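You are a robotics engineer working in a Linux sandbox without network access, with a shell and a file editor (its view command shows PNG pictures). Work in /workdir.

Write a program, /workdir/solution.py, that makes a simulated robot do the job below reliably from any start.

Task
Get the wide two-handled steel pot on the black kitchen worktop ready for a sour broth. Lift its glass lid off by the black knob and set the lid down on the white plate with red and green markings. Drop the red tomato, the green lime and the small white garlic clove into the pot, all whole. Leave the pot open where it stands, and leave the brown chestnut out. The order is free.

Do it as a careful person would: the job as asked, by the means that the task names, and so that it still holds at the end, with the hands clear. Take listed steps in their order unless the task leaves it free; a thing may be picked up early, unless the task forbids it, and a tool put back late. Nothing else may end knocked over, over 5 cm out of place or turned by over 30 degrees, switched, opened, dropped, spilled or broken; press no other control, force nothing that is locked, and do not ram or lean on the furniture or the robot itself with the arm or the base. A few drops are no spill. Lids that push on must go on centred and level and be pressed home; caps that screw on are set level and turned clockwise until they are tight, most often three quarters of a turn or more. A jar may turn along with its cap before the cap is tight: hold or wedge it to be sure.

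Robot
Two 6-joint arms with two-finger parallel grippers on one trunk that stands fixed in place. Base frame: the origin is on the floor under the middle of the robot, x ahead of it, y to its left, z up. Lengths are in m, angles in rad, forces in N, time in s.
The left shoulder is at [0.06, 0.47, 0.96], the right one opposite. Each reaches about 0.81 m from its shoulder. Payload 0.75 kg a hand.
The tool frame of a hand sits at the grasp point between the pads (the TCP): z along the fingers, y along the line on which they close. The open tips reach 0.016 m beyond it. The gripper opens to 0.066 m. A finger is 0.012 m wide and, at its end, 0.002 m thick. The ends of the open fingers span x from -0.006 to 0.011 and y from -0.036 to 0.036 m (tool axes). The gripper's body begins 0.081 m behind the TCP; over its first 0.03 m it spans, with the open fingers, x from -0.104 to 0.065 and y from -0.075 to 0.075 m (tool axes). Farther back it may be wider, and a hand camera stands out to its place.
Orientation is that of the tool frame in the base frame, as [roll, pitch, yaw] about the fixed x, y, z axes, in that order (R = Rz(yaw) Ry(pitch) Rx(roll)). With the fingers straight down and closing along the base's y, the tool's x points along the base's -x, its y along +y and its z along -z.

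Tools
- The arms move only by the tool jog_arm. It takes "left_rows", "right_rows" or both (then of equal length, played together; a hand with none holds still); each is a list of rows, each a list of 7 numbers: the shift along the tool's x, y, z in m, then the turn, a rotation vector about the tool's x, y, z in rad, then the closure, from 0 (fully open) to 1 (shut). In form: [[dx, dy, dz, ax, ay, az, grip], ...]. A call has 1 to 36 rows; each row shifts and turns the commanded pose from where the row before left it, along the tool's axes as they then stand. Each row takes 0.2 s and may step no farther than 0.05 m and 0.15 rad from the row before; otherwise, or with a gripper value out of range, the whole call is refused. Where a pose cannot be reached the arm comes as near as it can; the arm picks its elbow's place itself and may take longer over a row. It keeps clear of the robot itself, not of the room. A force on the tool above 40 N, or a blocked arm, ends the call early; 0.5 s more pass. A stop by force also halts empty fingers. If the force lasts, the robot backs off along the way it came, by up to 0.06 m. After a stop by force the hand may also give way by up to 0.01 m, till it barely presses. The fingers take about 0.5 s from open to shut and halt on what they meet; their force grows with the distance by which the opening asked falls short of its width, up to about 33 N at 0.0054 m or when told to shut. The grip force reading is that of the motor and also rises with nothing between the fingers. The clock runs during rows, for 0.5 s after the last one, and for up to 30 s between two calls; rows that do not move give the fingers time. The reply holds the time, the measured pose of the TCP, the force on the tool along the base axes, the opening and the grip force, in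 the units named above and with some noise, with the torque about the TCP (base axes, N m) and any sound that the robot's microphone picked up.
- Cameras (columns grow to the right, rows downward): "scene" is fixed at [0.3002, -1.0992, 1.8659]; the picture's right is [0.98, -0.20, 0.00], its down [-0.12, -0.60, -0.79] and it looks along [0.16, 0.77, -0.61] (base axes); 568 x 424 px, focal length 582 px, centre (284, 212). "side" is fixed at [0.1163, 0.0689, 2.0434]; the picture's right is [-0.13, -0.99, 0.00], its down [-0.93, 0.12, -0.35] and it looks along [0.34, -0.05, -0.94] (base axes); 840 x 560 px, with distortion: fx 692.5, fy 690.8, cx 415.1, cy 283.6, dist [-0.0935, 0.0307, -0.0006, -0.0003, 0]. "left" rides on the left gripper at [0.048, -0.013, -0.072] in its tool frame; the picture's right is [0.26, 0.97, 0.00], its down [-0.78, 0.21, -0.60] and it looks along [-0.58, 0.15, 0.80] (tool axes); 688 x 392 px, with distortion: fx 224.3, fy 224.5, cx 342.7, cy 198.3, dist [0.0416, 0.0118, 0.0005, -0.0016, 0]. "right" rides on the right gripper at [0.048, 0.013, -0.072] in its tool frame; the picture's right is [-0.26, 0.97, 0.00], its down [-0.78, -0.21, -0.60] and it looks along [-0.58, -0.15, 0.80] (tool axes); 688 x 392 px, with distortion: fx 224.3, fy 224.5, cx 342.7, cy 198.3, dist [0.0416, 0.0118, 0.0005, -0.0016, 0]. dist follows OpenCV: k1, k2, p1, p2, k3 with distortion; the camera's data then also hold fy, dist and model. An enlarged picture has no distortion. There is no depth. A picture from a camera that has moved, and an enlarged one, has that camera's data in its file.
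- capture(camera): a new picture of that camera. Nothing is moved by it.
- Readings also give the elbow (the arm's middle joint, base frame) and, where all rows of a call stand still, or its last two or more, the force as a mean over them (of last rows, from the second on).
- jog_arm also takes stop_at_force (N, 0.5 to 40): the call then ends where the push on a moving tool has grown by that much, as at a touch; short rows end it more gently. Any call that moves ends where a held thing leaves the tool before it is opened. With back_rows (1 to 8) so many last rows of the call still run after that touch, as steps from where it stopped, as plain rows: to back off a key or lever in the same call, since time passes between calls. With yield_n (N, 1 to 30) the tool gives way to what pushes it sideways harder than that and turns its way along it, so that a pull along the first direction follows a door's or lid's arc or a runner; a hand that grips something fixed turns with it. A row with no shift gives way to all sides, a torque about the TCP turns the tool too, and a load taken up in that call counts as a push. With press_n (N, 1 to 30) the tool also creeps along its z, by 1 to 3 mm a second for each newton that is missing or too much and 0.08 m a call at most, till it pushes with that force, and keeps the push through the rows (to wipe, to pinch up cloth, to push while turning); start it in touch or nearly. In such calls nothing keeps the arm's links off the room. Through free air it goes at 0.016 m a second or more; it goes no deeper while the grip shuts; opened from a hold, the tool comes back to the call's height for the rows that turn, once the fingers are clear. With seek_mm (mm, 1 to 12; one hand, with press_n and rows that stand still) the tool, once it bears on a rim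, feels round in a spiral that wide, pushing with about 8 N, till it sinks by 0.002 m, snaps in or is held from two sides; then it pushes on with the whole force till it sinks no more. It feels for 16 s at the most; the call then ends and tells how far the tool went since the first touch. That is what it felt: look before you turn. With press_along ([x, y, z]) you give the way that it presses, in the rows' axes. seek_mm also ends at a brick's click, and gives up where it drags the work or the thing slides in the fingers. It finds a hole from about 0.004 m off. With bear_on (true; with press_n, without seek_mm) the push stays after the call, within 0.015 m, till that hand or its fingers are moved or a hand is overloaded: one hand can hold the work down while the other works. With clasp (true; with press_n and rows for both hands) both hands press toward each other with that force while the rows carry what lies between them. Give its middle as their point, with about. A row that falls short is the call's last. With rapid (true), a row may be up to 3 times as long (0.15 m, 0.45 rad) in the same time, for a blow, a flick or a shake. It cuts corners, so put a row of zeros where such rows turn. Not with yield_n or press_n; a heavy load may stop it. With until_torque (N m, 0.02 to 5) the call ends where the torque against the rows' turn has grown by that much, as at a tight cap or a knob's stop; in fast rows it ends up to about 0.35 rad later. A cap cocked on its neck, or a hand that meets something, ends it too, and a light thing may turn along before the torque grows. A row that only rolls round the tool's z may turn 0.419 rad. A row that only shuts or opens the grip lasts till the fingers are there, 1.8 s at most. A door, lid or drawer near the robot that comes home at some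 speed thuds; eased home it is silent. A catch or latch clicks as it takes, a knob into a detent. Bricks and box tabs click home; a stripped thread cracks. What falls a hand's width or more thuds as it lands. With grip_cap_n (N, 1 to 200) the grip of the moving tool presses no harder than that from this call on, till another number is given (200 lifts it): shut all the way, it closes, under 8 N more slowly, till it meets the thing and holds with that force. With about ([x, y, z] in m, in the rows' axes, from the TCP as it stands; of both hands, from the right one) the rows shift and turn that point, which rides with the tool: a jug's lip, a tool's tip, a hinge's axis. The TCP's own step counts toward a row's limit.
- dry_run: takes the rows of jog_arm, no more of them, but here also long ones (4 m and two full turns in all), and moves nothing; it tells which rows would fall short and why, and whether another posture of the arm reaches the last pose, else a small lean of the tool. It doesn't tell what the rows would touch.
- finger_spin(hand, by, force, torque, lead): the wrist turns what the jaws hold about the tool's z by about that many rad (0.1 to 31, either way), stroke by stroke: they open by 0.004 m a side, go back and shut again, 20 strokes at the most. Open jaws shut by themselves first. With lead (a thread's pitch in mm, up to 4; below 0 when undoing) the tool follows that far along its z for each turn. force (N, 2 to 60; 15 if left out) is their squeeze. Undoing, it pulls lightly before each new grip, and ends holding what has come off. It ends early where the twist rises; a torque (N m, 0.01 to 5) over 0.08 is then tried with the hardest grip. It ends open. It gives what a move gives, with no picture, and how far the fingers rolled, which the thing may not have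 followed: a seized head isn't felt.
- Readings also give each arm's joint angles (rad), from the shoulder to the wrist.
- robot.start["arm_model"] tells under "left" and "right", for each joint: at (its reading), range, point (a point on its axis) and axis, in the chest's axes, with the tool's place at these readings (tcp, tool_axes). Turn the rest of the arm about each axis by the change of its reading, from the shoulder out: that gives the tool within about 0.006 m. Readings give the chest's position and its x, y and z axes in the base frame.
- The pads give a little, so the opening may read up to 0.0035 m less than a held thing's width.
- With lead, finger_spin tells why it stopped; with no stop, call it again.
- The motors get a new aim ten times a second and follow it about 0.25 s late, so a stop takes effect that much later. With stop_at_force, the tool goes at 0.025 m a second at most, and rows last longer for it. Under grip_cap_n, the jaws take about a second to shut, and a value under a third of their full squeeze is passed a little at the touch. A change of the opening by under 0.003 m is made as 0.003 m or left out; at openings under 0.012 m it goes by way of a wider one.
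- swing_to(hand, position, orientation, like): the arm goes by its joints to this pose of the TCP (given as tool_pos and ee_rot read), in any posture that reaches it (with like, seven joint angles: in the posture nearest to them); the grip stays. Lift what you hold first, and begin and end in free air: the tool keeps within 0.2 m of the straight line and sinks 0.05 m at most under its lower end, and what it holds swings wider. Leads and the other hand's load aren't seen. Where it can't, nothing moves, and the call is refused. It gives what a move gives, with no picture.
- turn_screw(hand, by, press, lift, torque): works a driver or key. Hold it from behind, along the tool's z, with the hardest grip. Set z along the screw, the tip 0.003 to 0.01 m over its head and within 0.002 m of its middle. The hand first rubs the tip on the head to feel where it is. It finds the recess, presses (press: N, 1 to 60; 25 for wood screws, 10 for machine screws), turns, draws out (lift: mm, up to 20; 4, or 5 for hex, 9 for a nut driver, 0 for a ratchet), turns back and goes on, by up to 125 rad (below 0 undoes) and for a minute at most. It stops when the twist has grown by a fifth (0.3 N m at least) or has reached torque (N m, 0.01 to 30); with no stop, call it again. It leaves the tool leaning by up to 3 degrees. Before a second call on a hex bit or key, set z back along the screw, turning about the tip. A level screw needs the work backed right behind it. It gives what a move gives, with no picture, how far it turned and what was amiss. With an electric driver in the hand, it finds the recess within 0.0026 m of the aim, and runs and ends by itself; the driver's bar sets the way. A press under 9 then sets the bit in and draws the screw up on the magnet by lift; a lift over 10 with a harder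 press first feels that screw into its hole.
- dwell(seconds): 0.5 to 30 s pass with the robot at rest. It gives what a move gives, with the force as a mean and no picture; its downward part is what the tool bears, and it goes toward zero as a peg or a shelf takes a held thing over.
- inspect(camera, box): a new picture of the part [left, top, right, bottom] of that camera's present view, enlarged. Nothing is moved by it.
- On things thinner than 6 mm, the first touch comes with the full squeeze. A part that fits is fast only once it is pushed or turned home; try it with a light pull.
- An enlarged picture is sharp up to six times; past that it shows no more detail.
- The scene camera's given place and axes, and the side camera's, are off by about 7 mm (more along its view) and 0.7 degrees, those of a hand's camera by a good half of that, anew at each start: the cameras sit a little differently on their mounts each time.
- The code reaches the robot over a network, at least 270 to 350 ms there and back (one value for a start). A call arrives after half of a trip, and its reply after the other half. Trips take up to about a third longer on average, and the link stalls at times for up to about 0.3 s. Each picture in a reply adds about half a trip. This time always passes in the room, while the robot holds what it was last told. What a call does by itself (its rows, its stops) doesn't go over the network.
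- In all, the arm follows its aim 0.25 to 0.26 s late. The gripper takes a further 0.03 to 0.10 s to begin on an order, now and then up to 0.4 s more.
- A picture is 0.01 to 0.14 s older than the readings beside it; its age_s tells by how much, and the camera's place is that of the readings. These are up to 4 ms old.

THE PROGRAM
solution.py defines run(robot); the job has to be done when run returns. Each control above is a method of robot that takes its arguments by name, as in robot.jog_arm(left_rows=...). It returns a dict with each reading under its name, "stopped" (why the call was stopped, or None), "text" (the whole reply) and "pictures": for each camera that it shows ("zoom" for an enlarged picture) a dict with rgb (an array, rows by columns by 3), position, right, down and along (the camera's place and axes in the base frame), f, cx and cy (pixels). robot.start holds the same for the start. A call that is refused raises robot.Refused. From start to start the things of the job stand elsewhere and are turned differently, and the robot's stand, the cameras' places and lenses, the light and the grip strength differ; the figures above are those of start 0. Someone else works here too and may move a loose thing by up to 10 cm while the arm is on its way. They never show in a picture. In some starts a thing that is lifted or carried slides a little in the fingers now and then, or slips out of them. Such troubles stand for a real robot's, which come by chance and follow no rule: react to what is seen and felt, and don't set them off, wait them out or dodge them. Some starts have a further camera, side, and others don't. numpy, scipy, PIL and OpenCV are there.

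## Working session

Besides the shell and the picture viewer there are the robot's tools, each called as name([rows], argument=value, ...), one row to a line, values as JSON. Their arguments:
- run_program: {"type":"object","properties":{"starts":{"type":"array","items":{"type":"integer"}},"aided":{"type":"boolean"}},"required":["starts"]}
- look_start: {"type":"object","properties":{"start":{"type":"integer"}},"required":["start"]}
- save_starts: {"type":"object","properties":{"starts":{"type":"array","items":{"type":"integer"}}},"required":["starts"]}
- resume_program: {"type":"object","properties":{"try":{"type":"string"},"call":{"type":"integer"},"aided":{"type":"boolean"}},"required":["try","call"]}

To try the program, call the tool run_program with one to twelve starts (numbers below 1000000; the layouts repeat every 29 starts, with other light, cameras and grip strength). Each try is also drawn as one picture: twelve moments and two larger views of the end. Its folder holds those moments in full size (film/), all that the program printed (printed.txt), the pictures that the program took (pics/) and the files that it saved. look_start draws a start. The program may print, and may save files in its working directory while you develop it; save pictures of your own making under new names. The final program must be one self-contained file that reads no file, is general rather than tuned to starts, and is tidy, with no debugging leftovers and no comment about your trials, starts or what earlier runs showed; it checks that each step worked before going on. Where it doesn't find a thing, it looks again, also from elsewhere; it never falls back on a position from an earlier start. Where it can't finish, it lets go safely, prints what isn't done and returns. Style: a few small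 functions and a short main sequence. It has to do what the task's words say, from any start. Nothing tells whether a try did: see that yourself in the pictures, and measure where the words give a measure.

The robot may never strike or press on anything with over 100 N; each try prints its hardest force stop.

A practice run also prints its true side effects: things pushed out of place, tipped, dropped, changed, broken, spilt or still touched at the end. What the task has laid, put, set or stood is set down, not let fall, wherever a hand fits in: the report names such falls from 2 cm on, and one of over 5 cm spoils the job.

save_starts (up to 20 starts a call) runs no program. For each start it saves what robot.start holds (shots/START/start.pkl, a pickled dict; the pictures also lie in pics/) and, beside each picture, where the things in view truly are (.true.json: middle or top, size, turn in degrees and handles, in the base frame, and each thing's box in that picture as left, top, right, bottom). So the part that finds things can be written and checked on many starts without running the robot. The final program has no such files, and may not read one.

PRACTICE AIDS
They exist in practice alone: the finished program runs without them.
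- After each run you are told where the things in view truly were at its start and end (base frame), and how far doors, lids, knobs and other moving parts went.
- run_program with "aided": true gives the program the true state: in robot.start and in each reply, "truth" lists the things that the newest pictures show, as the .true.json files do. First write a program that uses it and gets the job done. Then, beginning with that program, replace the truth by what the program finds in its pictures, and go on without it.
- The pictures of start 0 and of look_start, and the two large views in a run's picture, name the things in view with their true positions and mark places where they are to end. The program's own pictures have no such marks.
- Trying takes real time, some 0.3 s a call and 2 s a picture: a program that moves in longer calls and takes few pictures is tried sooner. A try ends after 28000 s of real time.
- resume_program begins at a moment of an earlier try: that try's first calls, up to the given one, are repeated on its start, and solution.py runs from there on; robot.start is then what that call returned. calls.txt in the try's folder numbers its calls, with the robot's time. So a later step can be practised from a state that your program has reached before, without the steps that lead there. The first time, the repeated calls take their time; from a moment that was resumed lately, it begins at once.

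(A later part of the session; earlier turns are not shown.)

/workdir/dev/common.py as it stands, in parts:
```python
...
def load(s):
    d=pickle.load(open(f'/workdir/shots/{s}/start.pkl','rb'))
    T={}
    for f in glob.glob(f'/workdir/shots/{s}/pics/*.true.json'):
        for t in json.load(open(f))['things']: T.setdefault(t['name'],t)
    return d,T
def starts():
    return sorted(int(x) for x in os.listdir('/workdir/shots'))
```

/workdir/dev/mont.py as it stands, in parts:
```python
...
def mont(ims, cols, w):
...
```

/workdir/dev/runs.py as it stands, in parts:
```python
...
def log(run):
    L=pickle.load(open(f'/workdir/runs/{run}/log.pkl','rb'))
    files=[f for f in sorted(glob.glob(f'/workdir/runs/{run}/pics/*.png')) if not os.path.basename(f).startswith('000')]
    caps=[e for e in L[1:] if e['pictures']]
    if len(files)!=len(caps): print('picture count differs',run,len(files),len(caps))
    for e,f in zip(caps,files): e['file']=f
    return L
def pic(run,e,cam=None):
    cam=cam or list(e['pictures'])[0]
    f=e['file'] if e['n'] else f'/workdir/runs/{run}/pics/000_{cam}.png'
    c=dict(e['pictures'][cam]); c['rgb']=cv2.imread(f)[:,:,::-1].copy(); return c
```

```bash
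cd /workdir/dev; cat p2_view.py rec.py job_aided.py common.py mont.py runs.py
```

```text
# ---------------------------------------------------------------- seeing

class View:
    """A picture with its camera; shift corrects the camera's given place."""

    def __init__(self, picture, shift=0.0):
        self.rgb = picture["rgb"].astype(np.float32)
        self.origin = np.array(picture["position"]) + shift
        self.axes = np.array([picture["right"], picture["down"], picture["along"]])
        self.focal = np.array([picture["f"], picture.get("fy", picture["f"])])
        self.centre = np.array([picture["cx"], picture["cy"]])
        self.dist = picture.get("dist", np.zeros(5))

    def pixels(self, points):
        x, y, z = np.moveaxis((points - self.origin) @ self.axes.T, -1, 0)
        x, y = np.clip([x, y] / np.maximum(z, 1e-3), -3, 3)
        (k1, k2, p1, p2, _), r2 = self.dist, x * x + y * y
        gain = 1 + k1 * r2 + k2 * r2 * r2 + 2 * (p1 * y + p2 * x)
        return np.stack([x * gain + p2 * r2, y * gain + p1 * r2], -1) * self.focal + self.centre


import pickle, traceback
class Rec:
    def __init__(s, robot, drop_side=False):
        s._r, s.start, s.Refused, s.n, s.log, s.tag, s.truth = robot, robot.start, robot.Refused, 0, [], None, {}
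        if drop_side:
            s.start = dict(robot.start); s.start['pictures'] = {k: v for k, v in robot.start['pictures'].items() if k != 'side'}
        s._keep('start', {}, robot.start)
    def _keep(s, name, k, r):
        for t in r.get('truth', []) or []: s.truth[t['name']] = t
        e = {a: b for a, b in r.items() if a not in ('pictures', 'text')}
        e['pictures'] = {c: {a: b for a, b in p.items() if a != 'rgb'} for c, p in r.get('pictures', {}).items()}
        e.update(n=s.n, call=name, args={a: b for a, b in k.items() if 'rows' not in a}, tag=s.tag)
        s.log.append(e)
        if r.get('stopped'): print('   [call %d stopped: %s]' % (s.n, r['stopped']))
        extra = [l for l in r['text'].split('\n') if not l.startswith(('left_', 'right_', 'time_s', 'chest', 'taken')) and 'joints allow' not in l and 'of its own' not in l]
        if extra: print('   [call %d says: %s]' % (s.n, ' | '.join(extra)))
    def __getattr__(s, name):
        def call(**k):
            r = getattr(s._r, name)(**k); s.n += 1; s._keep(name, k, r); return r
        return call


NAMES = dict(tomato='tomato', lime='lime', garlic='garlic clove', pot='steel pot', plate='breakfast plate', lid='steel pot lid', chestnut='chestnut')
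def true_things(robot):
    robot.capture(camera='side')
    th = {n: Thing(robot.truth[k]['centre'], np.radians(robot.truth[k]['yaw'])) for n, k in NAMES.items() if k in robot.truth}
    th['garlic'].place[2] -= 0.002
    th['lid'].place[2] += KNOB_OVER_FOOT - 0.029
    print({n: t.place.round(3).tolist() for n, t in th.items()})
    return th

def snap(robot, arm, *tag):
    robot.tag = (arm.side,) + tag
    robot.capture(camera=arm.side)
    robot.tag = None

def travel(arm, pose, z, **k):
    way = [arm.at_height(arm.pose, z)] if arm.pose[0][2] < z else []
    way += [arm.at_height(pose, z)] if pose[0][2] < z else []
    return arm.move(*way, pose, **k)

def home(arm):
    place = arm.shoulder + [0.24, 0, 0.21]
    travel(arm, (place, arm.axes_for(place, 0.3)), 1.13, step=0.04)

def pick(robot, arm, name):
    th = true_things(robot)
    cost, pose = plan_grasp(arm, name, th)
    print(name, arm.side, cost)
    if pose is None: return False
    travel(arm, backed(pose, 0.1), 1.12)
    snap(robot, arm, name, 0.1)
    th = true_things(robot)
    cost, pose = plan_grasp(arm, name, th)
    if pose is None: return False
    for d in (0.1, 0.06, 0.03, 0):
        arm.settle(backed(pose, d)); snap(robot, arm, name, d)
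        print('  err', (1000 * (arm.pose[0] - backed(pose, d)[0])).round(1))
    arm.set_grip(1, grip_cap_n=10); arm.set_grip(1); snap(robot, arm, name, 'shut')
    print('  width', arm.width)
    arm.move(arm.at_height(arm.pose, 1.06), step=0.02); snap(robot, arm, name, 'lifted')
    print('  width', arm.width)
    return arm.width > 0.008

def job(robot):
    left, right = Arm(robot, 'left'), Arm(robot, 'right')
    home(left)
    th = true_things(robot)
    knob = th['lid'].place
    for tilt in np.radians([55, 58, 61, 64, 67]):
        axes = right.axes_for(knob, tilt)
        if right.joints((knob, axes))[2] > 0.35: break
    back = (axes[:, 2] * [1, 1, 0]); back = -back / norm(back) + [0, 0, 0.15]
    travel(right, (knob + 0.14 * back, axes), 1.12)
    for d in (0.14, 0.07, 0.03, 0):
        right.settle((knob + d * back, axes)); snap(robot, right, 'lid', d)
        print('  err', (1000 * (right.pose[0] - knob - d * back)).round(1))
    right.set_grip(1, grip_cap_n=30); right.set_grip(1); snap(robot, right, 'lid', 'shut'); print('  width', right.width)
    right.move(right.at_height(right.pose, knob[2] + 0.035), step=0.01); snap(robot, right, 'lid', 'lifted')
    th = true_things(robot); print('  width', right.width, right.pose[0], robot.truth['steel pot lid'])
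    over = np.array([*th['plate'].place[:2], knob[2] + 0.035])
    right.move((over, axes), step=0.02); right.settle((over, axes))
    true_things(robot); print('  width', right.width, right.pose[0], right.joints(right.pose), robot.truth['steel pot lid'])
    over[2] = 0.94 + KNOB_OVER_FOOT + 0.015
    right.settle((over.copy(), axes)); snap(robot, right, 'lid', 'low'); robot.capture(camera='scene')
    true_things(robot); print('  width', right.width, right.pose[0], right.joints(right.pose), robot.truth['steel pot lid'])
    over[2] -= 0.025
    right.move((over, axes), step=0.004, stop_at_force=6)
    true_things(robot); print('  width', right.width, right.pose[0], robot.truth['steel pot lid'])
    right.set_grip(0)
    right.move(backed(right.pose, 0.08), step=0.02)
    home(right)
    true_things(robot); print(robot.truth['steel pot lid']); robot.capture(camera='scene')
    for name in ('garlic', 'lime', 'tomato'):
        for arm in (left, right):
            if not pick(robot, arm, name):
                arm.set_grip(0); home(arm); continue
            th = true_things(robot)
            drop = plan_drop(arm, name, th)
            if drop is not None:
                travel(arm, drop, 1.07); arm.settle(drop, 0.003); snap(robot, arm, name, 'drop')
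                true_things(robot); print('  width', arm.width, arm.pose[0])
                arm.set_grip(0); snap(robot, arm, name, 'dropped'); home(arm)
                break
            spot = np.array([0.535, th['pot'].place[1] + 0.18, TOP + HALF_SIZE[name][2]])
            th[name] = Thing(spot, 0.7)
            cost, pose = plan_grasp(arm, name, th)
            if pose is None: print('no relay'); return
            travel(arm, backed(pose, 0.03), 1.06); arm.settle(pose); print('  width', arm.width)
            arm.set_grip(0); arm.move(backed(arm.pose, 0.08), step=0.02); home(arm)
    th = true_things(robot); robot.capture(camera='scene')
    place = th['pot'].place * [1, 1, 0] + [-0.09, -0.06, 1.12]
    pose = right.at_height((place, right.axes_for(place, 0.15)), 1.12)
    right.move(pose); snap(robot, right, 'pot', 'look'); home(right)

def run(robot):
    robot = Rec(robot)
    try:
        job(robot)
    except Exception:
        traceback.print_exc(); print(traceback.format_exc())
    pickle.dump(robot.log, open('log.pkl', 'wb'))
import pickle, json, glob, os, numpy as np
def load(s):
    d=pickle.load(open(f'/workdir/shots/{s}/start.pkl','rb'))
    T={}
    for f in glob.glob(f'/workdir/shots/{s}/pics/*.true.json'):
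        for t in json.load(open(f))['things']: T.setdefault(t['name'],t)
    return d,T
def starts():
    return sorted(int(x) for x in os.listdir('/workdir/shots'))
from common import *
import cv2, sys
def mont(ims, cols, w):
    out=[]
    h=int(w*max(im.shape[0]/im.shape[1] for _,im in ims))
    for lab,im in ims:
        s=min(w/im.shape[1],h/im.shape[0])
        r=cv2.resize(im,None,fx=s,fy=s,interpolation=cv2.INTER_AREA if s<1 else cv2.INTER_CUBIC)
        c=np.zeros((h,w,3),np.uint8); c[:r.shape[0],:r.shape[1]]=r[:h,:w]
        cv2.putText(c,str(lab),(4,h-8),0,0.55,(0,255,255),2)
        out.append(c)
    while len(out)%cols: out.append(np.zeros_like(out[0]))
    return np.vstack([np.hstack(out[i:i+cols]) for i in range(0,len(out),cols)])
if __name__=='__main__':
    cam=sys.argv[1]; ss=eval(sys.argv[2])
    m=mont([(s,load(s)[0]['pictures'][cam]['rgb']) for s in ss],int(sys.argv[3]),int(sys.argv[4]))
    cv2.imwrite('/tmp/m_%s.png'%cam,m[:,:,::-1])
import pickle, cv2, numpy as np, glob, os
from mont import mont
def log(run):
    L=pickle.load(open(f'/workdir/runs/{run}/log.pkl','rb'))
    files=[f for f in sorted(glob.glob(f'/workdir/runs/{run}/pics/*.png')) if not os.path.basename(f).startswith('000')]
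    caps=[e for e in L[1:] if e['pictures']]
    if len(files)!=len(caps): print('picture count differs',run,len(files),len(caps))
    for e,f in zip(caps,files): e['file']=f
    return L
def pic(run,e,cam=None):
    cam=cam or list(e['pictures'])[0]
    f=e['file'] if e['n'] else f'/workdir/runs/{run}/pics/000_{cam}.png'
    c=dict(e['pictures'][cam]); c['rgb']=cv2.imread(f)[:,:,::-1].copy(); return c
```

```bash
cd /workdir/dev; cat t_finger.py t_f2.py t_plan.py t_shape.py
```

```text
from common import *
from runs import *
exec(open('p0_head.py').read()+open('p2_view.py').read())
from scipy.optimize import minimize
def sample(img,px):
    sh=px.shape[:-1]; p=px.reshape(-1,px.shape[-2],2).astype('f4')
    return cv2.remap(img,p[...,0],p[...,1],cv2.INTER_LINEAR,borderMode=cv2.BORDER_REPLICATE).reshape(*sh,-1)
def model(a):
    xa,sa,xb,sbx,sby=a; out=[]
    for s in (1,-1):
        L=0.04
        out.append((np.array([xa-sa*L,0.033*s,0.016-L]),np.array([xa,0.033*s,0.016]),14))
        out.append((np.array([xa,0.033*s,0.016]),np.array([xb,0.033*s,0.016]),8))
        out.append((np.array([xb,0.035*s,0.016]),np.array([xb+sbx*L*0.7,(0.035+sby*L*0.7)*s,0.016-L*0.7]),14))
    return out
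def prep(d,h,picture=None):
    v=View(picture or d['pictures'][h]); p=np.array(d[h+'_tool_pos']); R=Rotation.from_euler('xyz',d[h+'_ee_rot']).as_matrix()
    v.origin=R.T@(v.origin-p); v.axes=v.axes@R; v.L=np.log(cv2.GaussianBlur(v.rgb,(0,0),0.8)+15); return v
def score(v,a,shifts,dl=1.5):
    P=[];N=[]
    for p,q,n in model(a):
        t=((np.arange(n)+0.5)/n)[:,None]; P.append(p+(q-p)*t); e=np.diff(v.pixels(np.array([p,q])),axis=0)[0]; e/=norm(e); N+=[[e[1],-e[0]]]*n
    P=np.vstack(P);N=np.array(N)
    px=v.pixels(shifts[:,None]+P)
    c=norm(sample(v.L,px+dl*N)-sample(v.L,px-dl*N),axis=-1)
    return (c/(c+0.5)).mean(1)
def grid(span,step): 
    r=np.arange(-span,span+1e-9,step); return np.array(list(itertools.product(r,r,r)))
def fit(v,a):
    g=grid(0.010,0.001); s=score(v,a,g,2.0); b=g[s.argmax()]
    g=b+grid(0.0015,0.0003); s=score(v,a,g); return g[s.argmax()],s.max()
if __name__=='__main__':
    V=[prep(load(s)[0],h) for s in starts() for h in ('left','right')]
    print(np.mean([v.origin for v in V[::2]],0),np.mean([v.origin for v in V[1::2]],0))
    a=np.array([0.0,0.3,0.011,0.2,0.3])
    for it in range(4):
        S=[fit(v,a) for v in V]; sh=np.array([s[0] for s in S]); 
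        print(it,a.round(4),'mean',(np.median(sh[::2],0)*1000).round(2),(np.median(sh[1::2],0)*1000).round(2),'sd',(sh.std(0)*1000).round(2),'score',np.mean([s[1] for s in S]).round(3),np.min([s[1] for s in S]).round(3))
        sc=np.array([0.001,0.05,0.001,0.05,0.05])
        r=minimize(lambda x:-np.mean([score(v,a+x*sc,s[None]+grid(0.0005,0.0005)).max() for v,s in zip(V[:30],sh)]),np.zeros(5),method='Nelder-Mead',options=dict(maxfev=70,initial_simplex=np.vstack([np.zeros(5),np.eye(5)])))
        a=a+r.x*sc; a[[0,2]]+=np.median(sh[:,0])
    print(a); print((sh*1000).round(1)[:40].reshape(-1,6))
from t_finger import *
a=np.array([-0.0014,0.18,0.0082,0.23,0.345]); ims=[]
for s,h in [(12,'left'),(15,'left'),(18,'left'),(15,'right'),(11,'right'),(0,'left'),(0,'right'),(8,'left'),(4,'right')]:
    v=prep(load(s)[0],h); sh,sc=fit(v,a)
    im=cv2.resize((255*(v.rgb/255)**0.6).astype(np.uint8),None,fx=2,fy=2)
    for p,q,n in model(a):
        for x in v.pixels(sh+p+(q-p)*np.linspace(0,1,8)[:,None])*2+0.5: cv2.circle(im,(int(round(x[0])),int(round(x[1]))),1,(0,255,0),-1)
    ims.append(((s,h,round(float(sc),2)),im[160:560,380:1000]))
cv2.imwrite('/tmp/a.png',mont(ims,3,620)[:,:,::-1])
for r,s in (('005_start0',0),('005_start18',18)):
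    L=log(r)
    for h in ('left','right'):
        print(s,h,'start',(1000*fit(prep(load(s)[0],h),a)[0]).round(1))
        for e in L:
            if e['tag'] and e['tag'][0]==h and e['tag'][2] in (0.14,0.07,'dropped'):
                sh,sc=fit(prep(L[e['n']-1],h,pic(r,e)),a); print('   ',e['tag'],(1000*sh).round(1),sc)
from common import *
import time
exec(open('p0_head.py').read()+open('p1_motion.py').read())
class Rb: pass
def things_of(T):
    th={}
    for n,k in dict(tomato='tomato',lime='lime',garlic='garlic clove',pot='steel pot',plate='breakfast plate').items():
        th[n]=Thing(T[k]['centre'],np.radians(T[k]['yaw']))
    th['garlic'].place[2]=TOP+0.009
    th['lid']=Thing([*th['plate'].place[:2],0.935+KNOB_OVER_FOOT])
    return th
if __name__=='__main__':
  for s in range(29):
    d,T=load(s); r=Rb(); r.start=d; th=things_of(T); t0=time.time()
    line='%2d '%s
    for n in FOODS:
        line+='| %s '%n[0]
        for side in ('left','right'):
            a=Arm(r,side); c,p=plan_grasp(a,n,th)
            if p is None: continue
            dp=plan_drop(a,n,th)
            line+='%s c%.1f t%.0f g%.0f b%.2f '%(side[0].upper(),c,np.degrees(np.arccos(-p[1][2,2])),1000*room([p],without(th,n)),a.joints(p)[2])+('RELAY ' if dp is None else 'z%.0f ' %(1000*(dp[0][2]-POT_RIM)))
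    print(line,'%.1fs'%(time.time()-t0))
from runs import *
exec(open('p0_head.py').read()+open('p2_view.py').read())
def flat(v,P,half=0.036,n=450):
    d=P-v.origin; d/=norm(d); a=np.cross(d,UP); a/=norm(a); b=np.cross(a,d)
    u,w=np.meshgrid(np.linspace(-half,half,n),np.linspace(half,-half,n))
    px=v.pixels(P+u[...,None]*a+w[...,None]*b).astype('f4')
    im=cv2.remap(v.rgb,px[...,0],px[...,1],cv2.INTER_CUBIC).clip(0,255)
    im=(255*(im/255)**0.7).astype(np.uint8)
    for k in np.arange(-0.03,0.031,0.01):
        x=int((k+half)/2/half*n); im[x,::3]=(0,255,255); im[::3,x]=(0,255,255)
    print('elev',np.degrees(np.arcsin(-d[2])).round(1),'range',norm(P-v.origin).round(3))
    return im
out=[]
for r,ns in (('005_start0',[(23,0),(73,0),(143,0),(111,0)]),):
    L=log(r)
    for n,_ in ns:
        e=L[n]; v=View(pic(r,e)); h=e['tag'][0]
        P=np.array(L[n-1][h+'_tool_pos'])
        out.append(flat(v,P-[0,0,0.005],0.04))
r='005_start18'; L=log(r)
for e in L:
    if e['tag'] and e['tag'][2]==0:
        v=View(pic(r,e)); h=e['tag'][0]; P=np.array(L[e['n']-1][h+'_tool_pos']); out.append(flat(v,P-[0,0,0.005],0.04))
cv2.imwrite('/tmp/a.png',np.vstack([np.hstack(out[:4]),np.hstack(out[4:8])])[:,:,::-1])
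# fingers
r='005_start0'; L=log(r); out=[]
for n in (155,8):
    e=L[n]; v=View(pic(r,e)); h=e['tag'][0]; p=np.array(L[n-1][h+'_tool_pos']); R=Rotation.from_euler('xyz',L[n-1][h+'_ee_rot']).as_matrix()
    im=cv2.resize((255*(v.rgb/255)**0.7).astype(np.uint8),None,fx=3,fy=3,interpolation=cv2.INTER_CUBIC)
    for s in (1,-1):
        pts=np.array([[-0.023,0.033*s,-0.05],[-0.006,0.033*s,0.016],[0.006,0.033*s,0.016],[0.006,0.035*s,0.016],[0.023,0.055*s,-0.05]])
        px=v.pixels(p+pts@R.T)*3+1; cv2.polylines(im,[px.astype(np.int32)],False,(0,255,0),1)
    out.append(im[270:800,450:1650])
cv2.imwrite('/tmp/b.png',np.vstack(out)[:,:,::-1])
```

View /workdir/start0/pics/000_side.png

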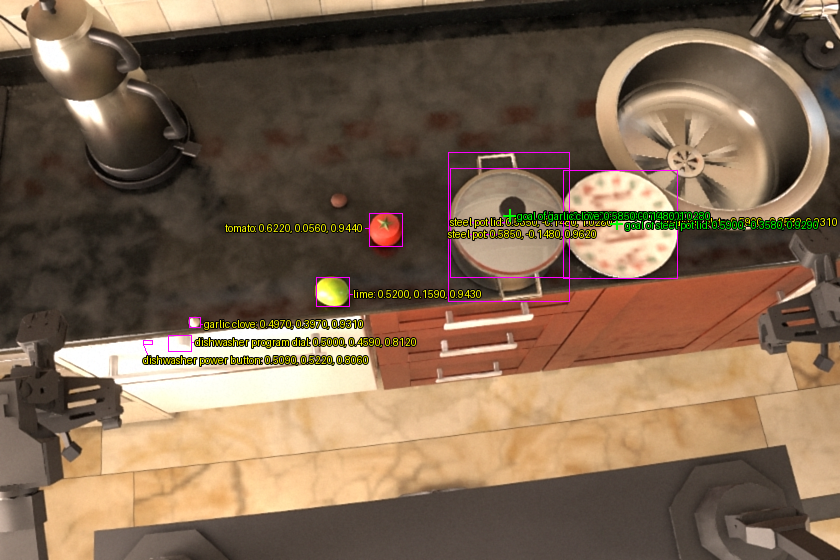

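```bash
cd /workdir/dev; python mont.py scene "range(0,20)" 4 480; python - <<'E'
from runs import *
ims=[]
for r in ('005_start0',):
    L=log(r)
    for e in L:
        if e['tag']: ims.append((e['tag'][1:],pic(r,e)['rgb']))
print(len(ims))
cv2.imwrite('/tmp/a.png',mont(ims[:32],4,480)[:,:,::-1])
E
```

```text
35
```

View /tmp/m_scene.png

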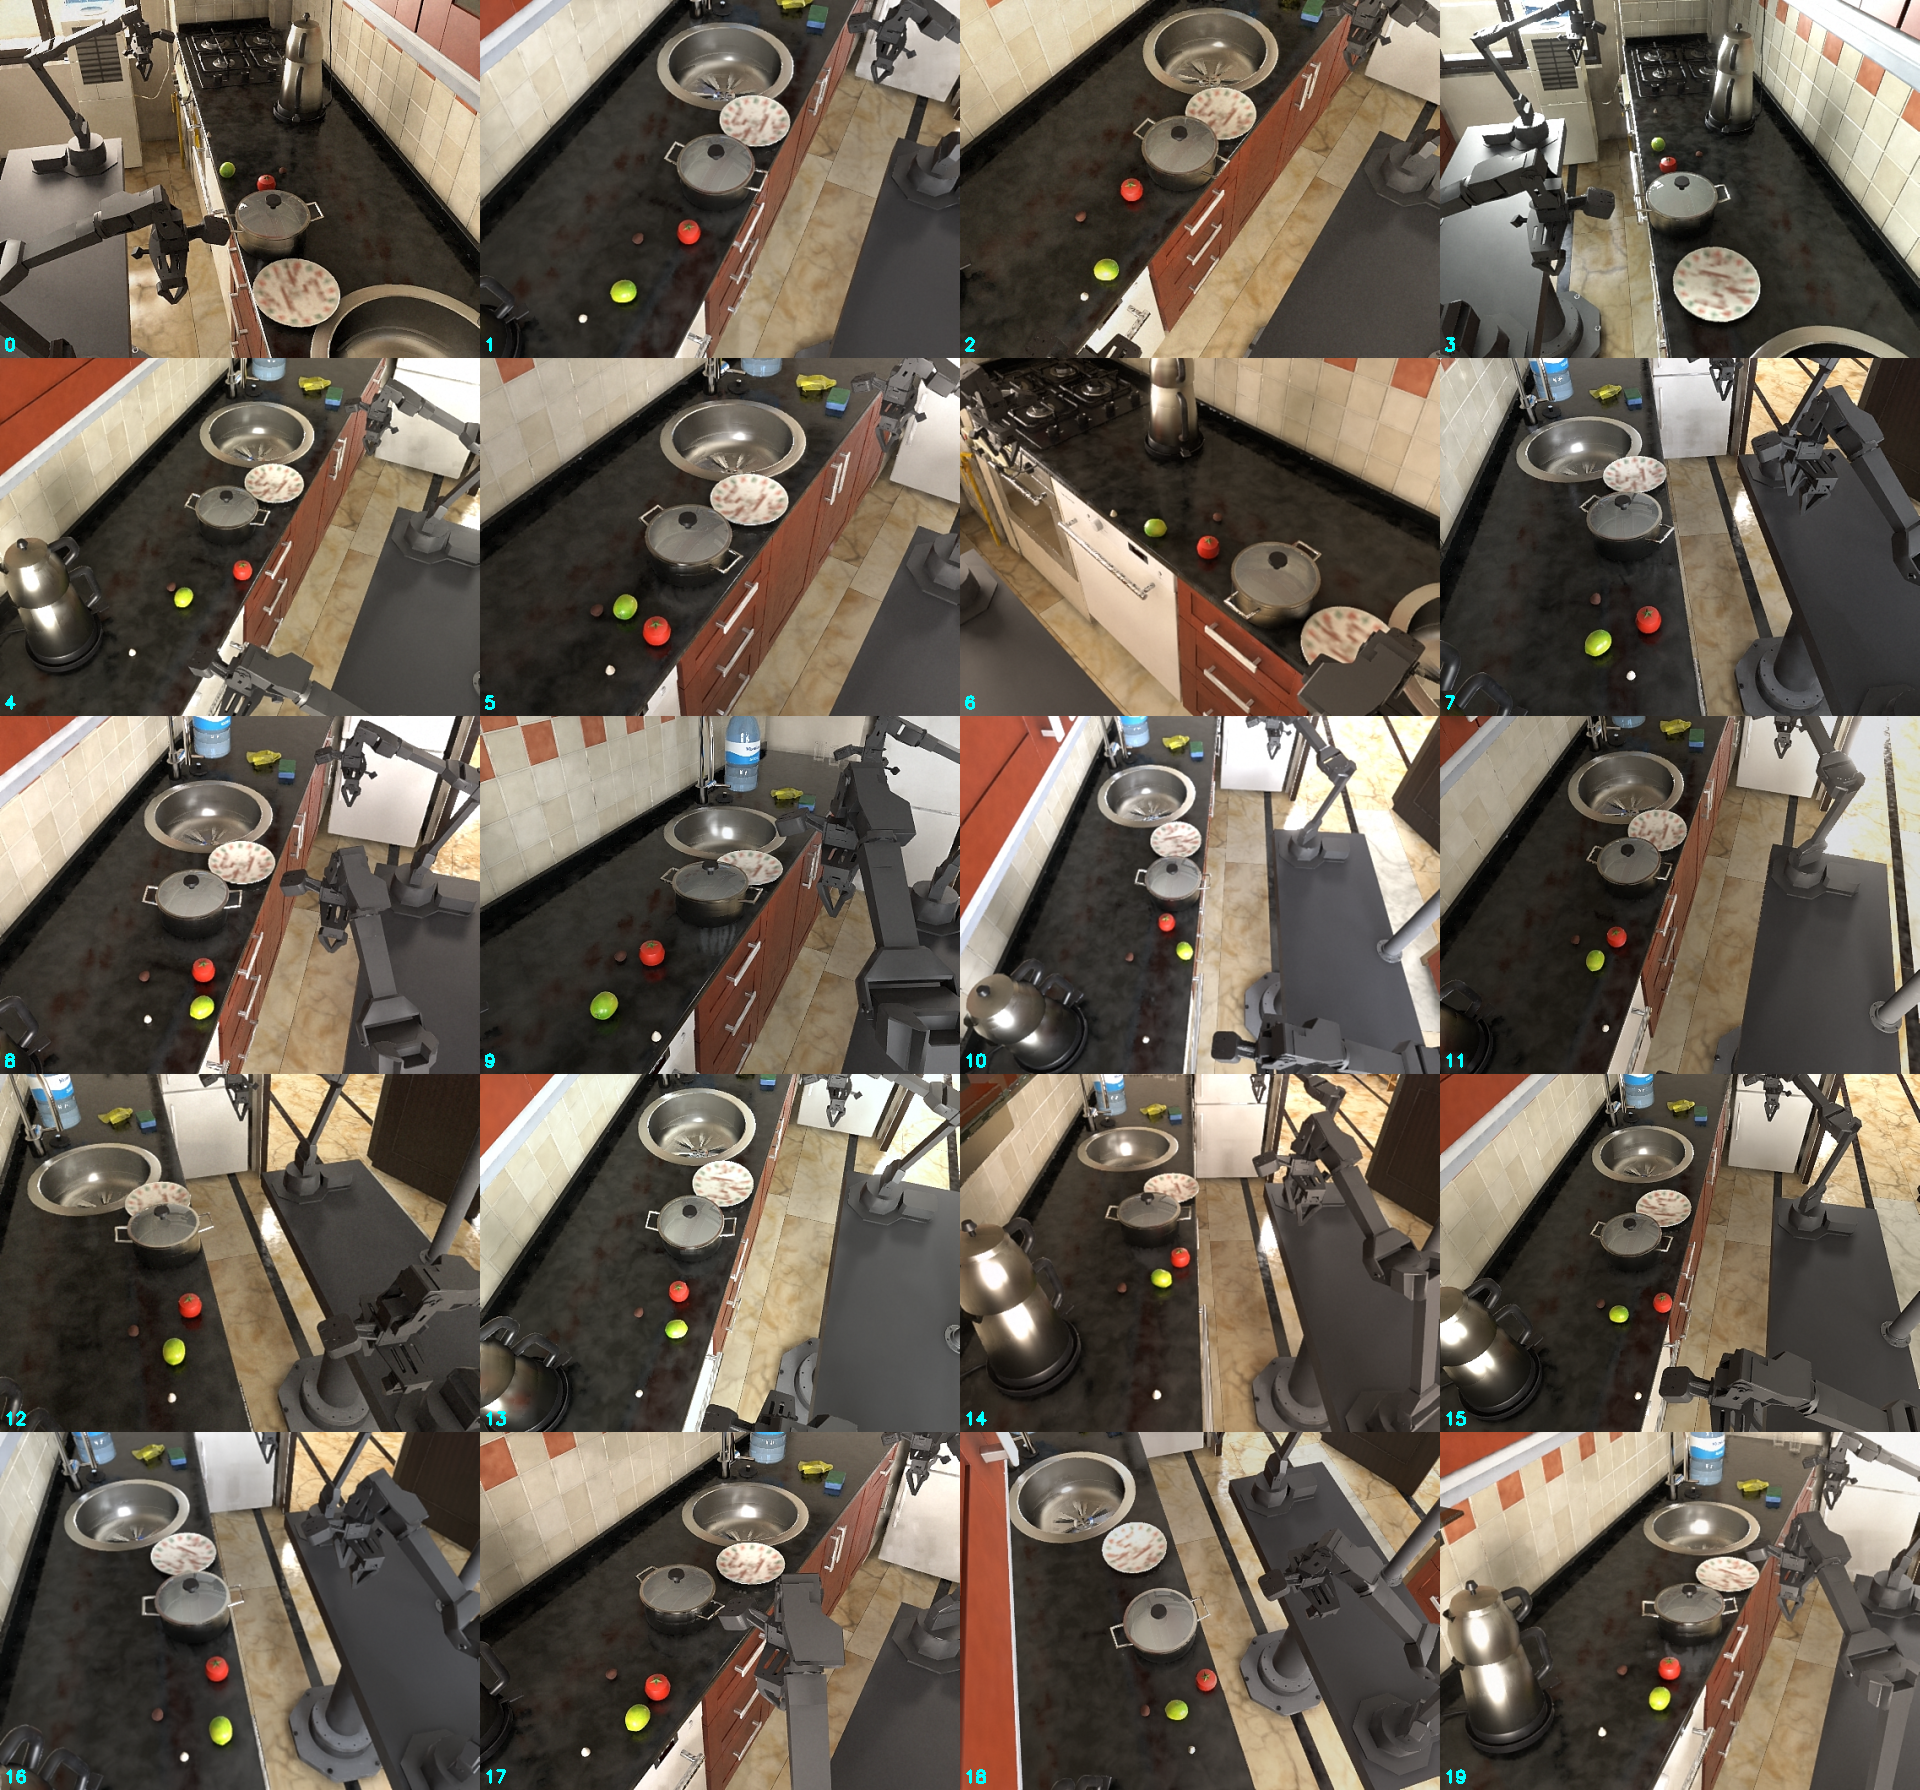

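View /tmp/a.png

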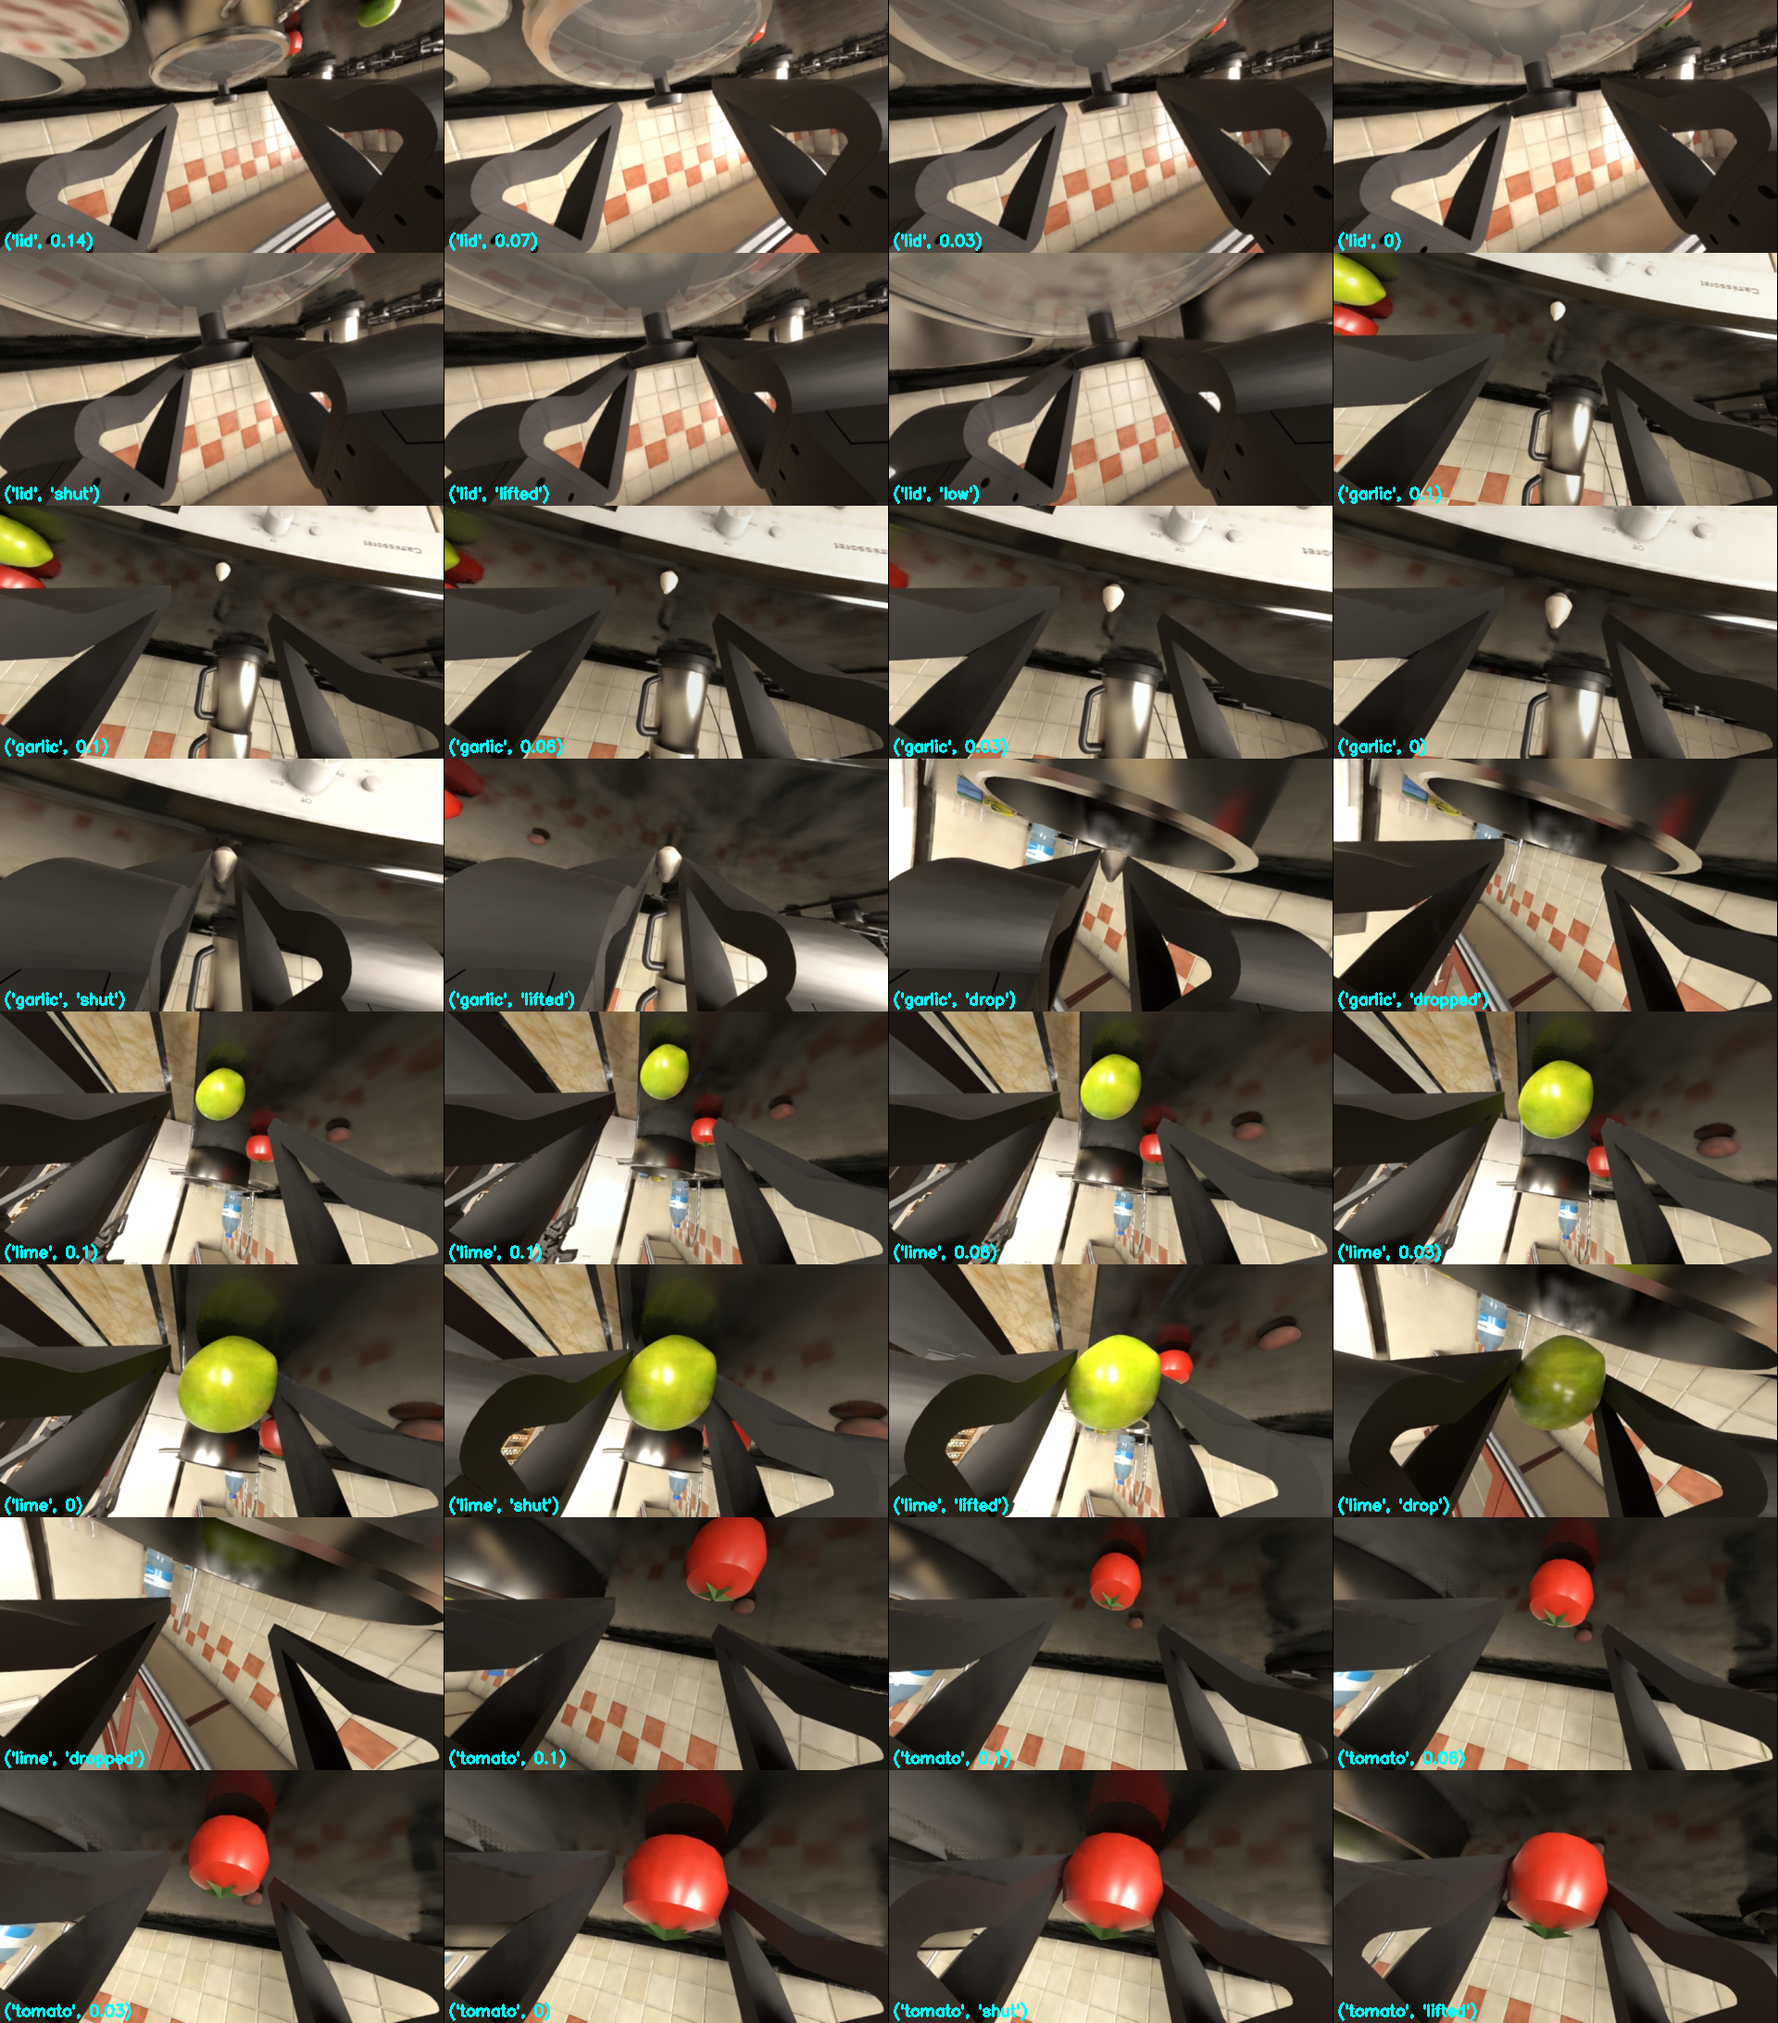

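```bash
cd /workdir/dev; python - <<'E'
from common import *
d,T=load(0)
for k,v in T.items(): print(k,{a:b for a,b in v.items() if a!='name'})
import collections
c=collections.Counter(); sz=collections.defaultdict(set)
for s in starts():
    d,T=load(s)
    for k,v in T.items():
        c[k]+=1; sz[k].add(tuple(v.get('size',[])))
for k in c: print(k,c[k],list(sz[k])[:4])
print({k:(v if k!='rgb' else v.shape) for k,v in d['pictures']['scene'].items()})
print(d['arm_model']['right'])
E
```

```text
steel pot lid {'centre': [0.585, -0.148, 1.028], 'size': [0.194, 0.194, 0.058], 'yaw': -90.0, 'tilt': 0, 'foot_top_z': [0.999, 1.057], 'box': [450, 168, 569, 277]}
breakfast plate {'centre': [0.59, -0.358, 0.931], 'size': [0.21, 0.2, 0.022], 'yaw': -90.0, 'tilt': 0, 'foot_top_z': [0.92, 0.942], 'box': [563, 170, 677, 278]}
tomato {'centre': [0.622, 0.056, 0.944], 'size': [0.058, 0.058, 0.049], 'yaw': -145.0, 'tilt': 0, 'foot_top_z': [0.92, 0.969], 'box': [369, 213, 402, 246]}
steel pot {'centre': [0.585, -0.148, 0.962], 'size': [0.272, 0.19, 0.085], 'yaw': 0.0, 'tilt': 0, 'foot_top_z': [0.92, 1.005], 'box': [448, 152, 569, 301]}
lime {'centre': [0.52, 0.159, 0.943], 'size': [0.059, 0.048, 0.046], 'yaw': -116.0, 'tilt': 0, 'foot_top_z': [0.92, 0.966], 'box': [316, 277, 349, 306]}
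garlic clove {'centre': [0.497, 0.397, 0.931], 'size': [0.018, 0.018, 0.022], 'yaw': -63.0, 'tilt': 0, 'foot_top_z': [0.92, 0.942], 'box': [189, 317, 200, 327]}
dishwasher program dial {'centre': [0.5, 0.459, 0.812], 'handles': [[0.497, 0.459, 0.812]], 'moves': 'turns', 'axis': [1.0, 0.0, 0.0], 'pivot': [0.511, 0.459, 0.812], 'now': 0.0, 'shut_open': [0.0, 240.0], 'box': [168, 335, 191, 351]}
dishwasher power button {'centre': [0.509, 0.522, 0.806], 'handles': [[0.507, 0.522, 0.806]], 'moves': 'slides', 'axis': [1.0, 0.0, 0.0], 'now': -0.0, 'shut_open': [0.0, 0.002], 'box': [143, 340, 152, 344]}
steel pot lid 40 [(0.194, 0.194, 0.058)]
breakfast plate 40 [(0.21, 0.2, 0.022)]
tomato 40 [(0.058, 0.058, 0.049)]
steel pot 40 [(0.272, 0.19, 0.085)]
lime 40 [(0.059, 0.048, 0.046)]
garlic clove 40 [(0.018, 0.018, 0.022)]
dishwasher program dial 19 [()]
dishwasher power button 21 [()]
gas hob front left knob 3 [()]
dishwasher start button 4 [()]
{'position': array([0.1097, 0.4201, 1.9078]), 'right': array([-0.6832, -0.7302,  0.    ]), 'down': array([-0.6044,  0.5655, -0.5611]), 'along': array([ 0.4097, -0.3834, -0.8277]), 'f': 487.4, 'cx': 284.0, 'cy': 212.0, 'age_s': 0.083, 'rgb': (424, 568, 3)}
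{'at': [0.0007, -0.33563, 0.0, 1.58424, -0.00192, 1.90049, -0.00332], 'range': [[-3.05433, 3.05433], [-1.81514, 1.22173], [0.0, 0.0], [0.03491, 3.10669], [-3.05433, 3.05433], [-1.8326, 2.19911], [-3.05433, 3.05433]], 'point': [[0.06, -0.47, -0.0481], [0.06, -0.47, 0.0], [0.06, -0.47, 0.0], [0.0174, -0.47, 0.3029], [0.2071, -0.4699, 0.3662], [0.302, -0.4698, 0.3978], [0.3012, -0.47, 0.2931]], 'axis': [[0.0, 0.0, 1.0], [-0.0008, 1.0, 0.0], [0.0, 0.0, 0.0], [-0.0008, 1.0, 0.0], [0.9486, 0.0007, 0.3166], [-0.0001, 1.0, -0.0019], [-0.0075, -0.0019, -1.0]], 'slides': [False, False, False, False, False, False, False], 'tcp': [0.3006, -0.4702, 0.1981], 'tool_axes': [[-1.0, -0.0027, 0.0067], [-0.0027, 1.0, -0.0019], [-0.0067, -0.0019, -1.0]]}
```

save_starts(starts=[40,41,42,43,44,45,46,47,48,49,50,51,52,53,54,55,56,57,58,59])

```text
shots/40: start.pkl, pics/000_scene.true.json, pics/000_right.true.json, pics/000_left.true.json, pics/000_side.true.json
shots/41: start.pkl, pics/000_scene.true.json, pics/000_right.true.json, pics/000_left.true.json, pics/000_side.true.json
shots/42: start.pkl, pics/000_scene.true.json, pics/000_right.true.json, pics/000_left.true.json, pics/000_side.true.json
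shots/43: start.pkl, pics/000_scene.true.json, pics/000_right.true.json, pics/000_left.true.json, pics/000_side.true.json
shots/44: start.pkl, pics/000_scene.true.json, pics/000_right.true.json, pics/000_left.true.json, pics/000_side.true.json
shots/45: start.pkl, pics/000_scene.true.json, pics/000_right.true.json, pics/000_left.true.json, pics/000_side.true.json
shots/46: start.pkl, pics/000_scene.true.json, pics/000_right.true.json, pics/000_left.true.json, pics/000_side.true.json
shots/47: start.pkl, pics/000_scene.true.json, pics/000_right.true.json, pics/000_left.true.json, pics/000_side.true.json
shots/48: start.pkl, pics/000_scene.true.json, pics/000_right.true.json, pics/000_left.true.json, pics/000_side.true.json
shots/49: start.pkl, pics/000_scene.true.json, pics/000_right.true.json, pics/000_left.true.json, pics/000_side.true.json
shots/50: start.pkl, pics/000_scene.true.json, pics/000_right.true.json, pics/000_left.true.json, pics/000_side.true.json
shots/51: start.pkl, pics/000_scene.true.json, pics/000_right.true.json, pics/000_left.true.json, pics/000_side.true.json
shots/52: start.pkl, pics/000_scene.true.json, pics/000_right.true.json, pics/000_left.true.json, pics/000_side.true.json
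shots/53: start.pkl, pics/000_scene.true.json, pics/000_right.true.json, pics/000_left.true.json, pics/000_side.true.json
shots/54: start.pkl, pics/000_scene.true.json, pics/000_right.true.json, pics/000_left.true.json, pics/000_side.true.json
shots/55: start.pkl, pics/000_scene.true.json, pics/000_right.true.json, pics/000_left.true.json, pics/000_side.true.json
shots/56: start.pkl, pics/000_scene.true.json, pics/000_right.true.json, pics/000_left.true.json, pics/000_side.true.json
shots/57: start.pkl, pics/000_scene.true.json, pics/000_right.true.json, pics/000_left.true.json, pics/000_side.true.json
shots/58: start.pkl, pics/000_scene.true.json, pics/000_right.true.json, pics/000_left.true.json, pics/000_side.true.json
shots/59: start.pkl, pics/000_scene.true.json, pics/000_right.true.json, pics/000_left.true.json, pics/000_side.true.json
```

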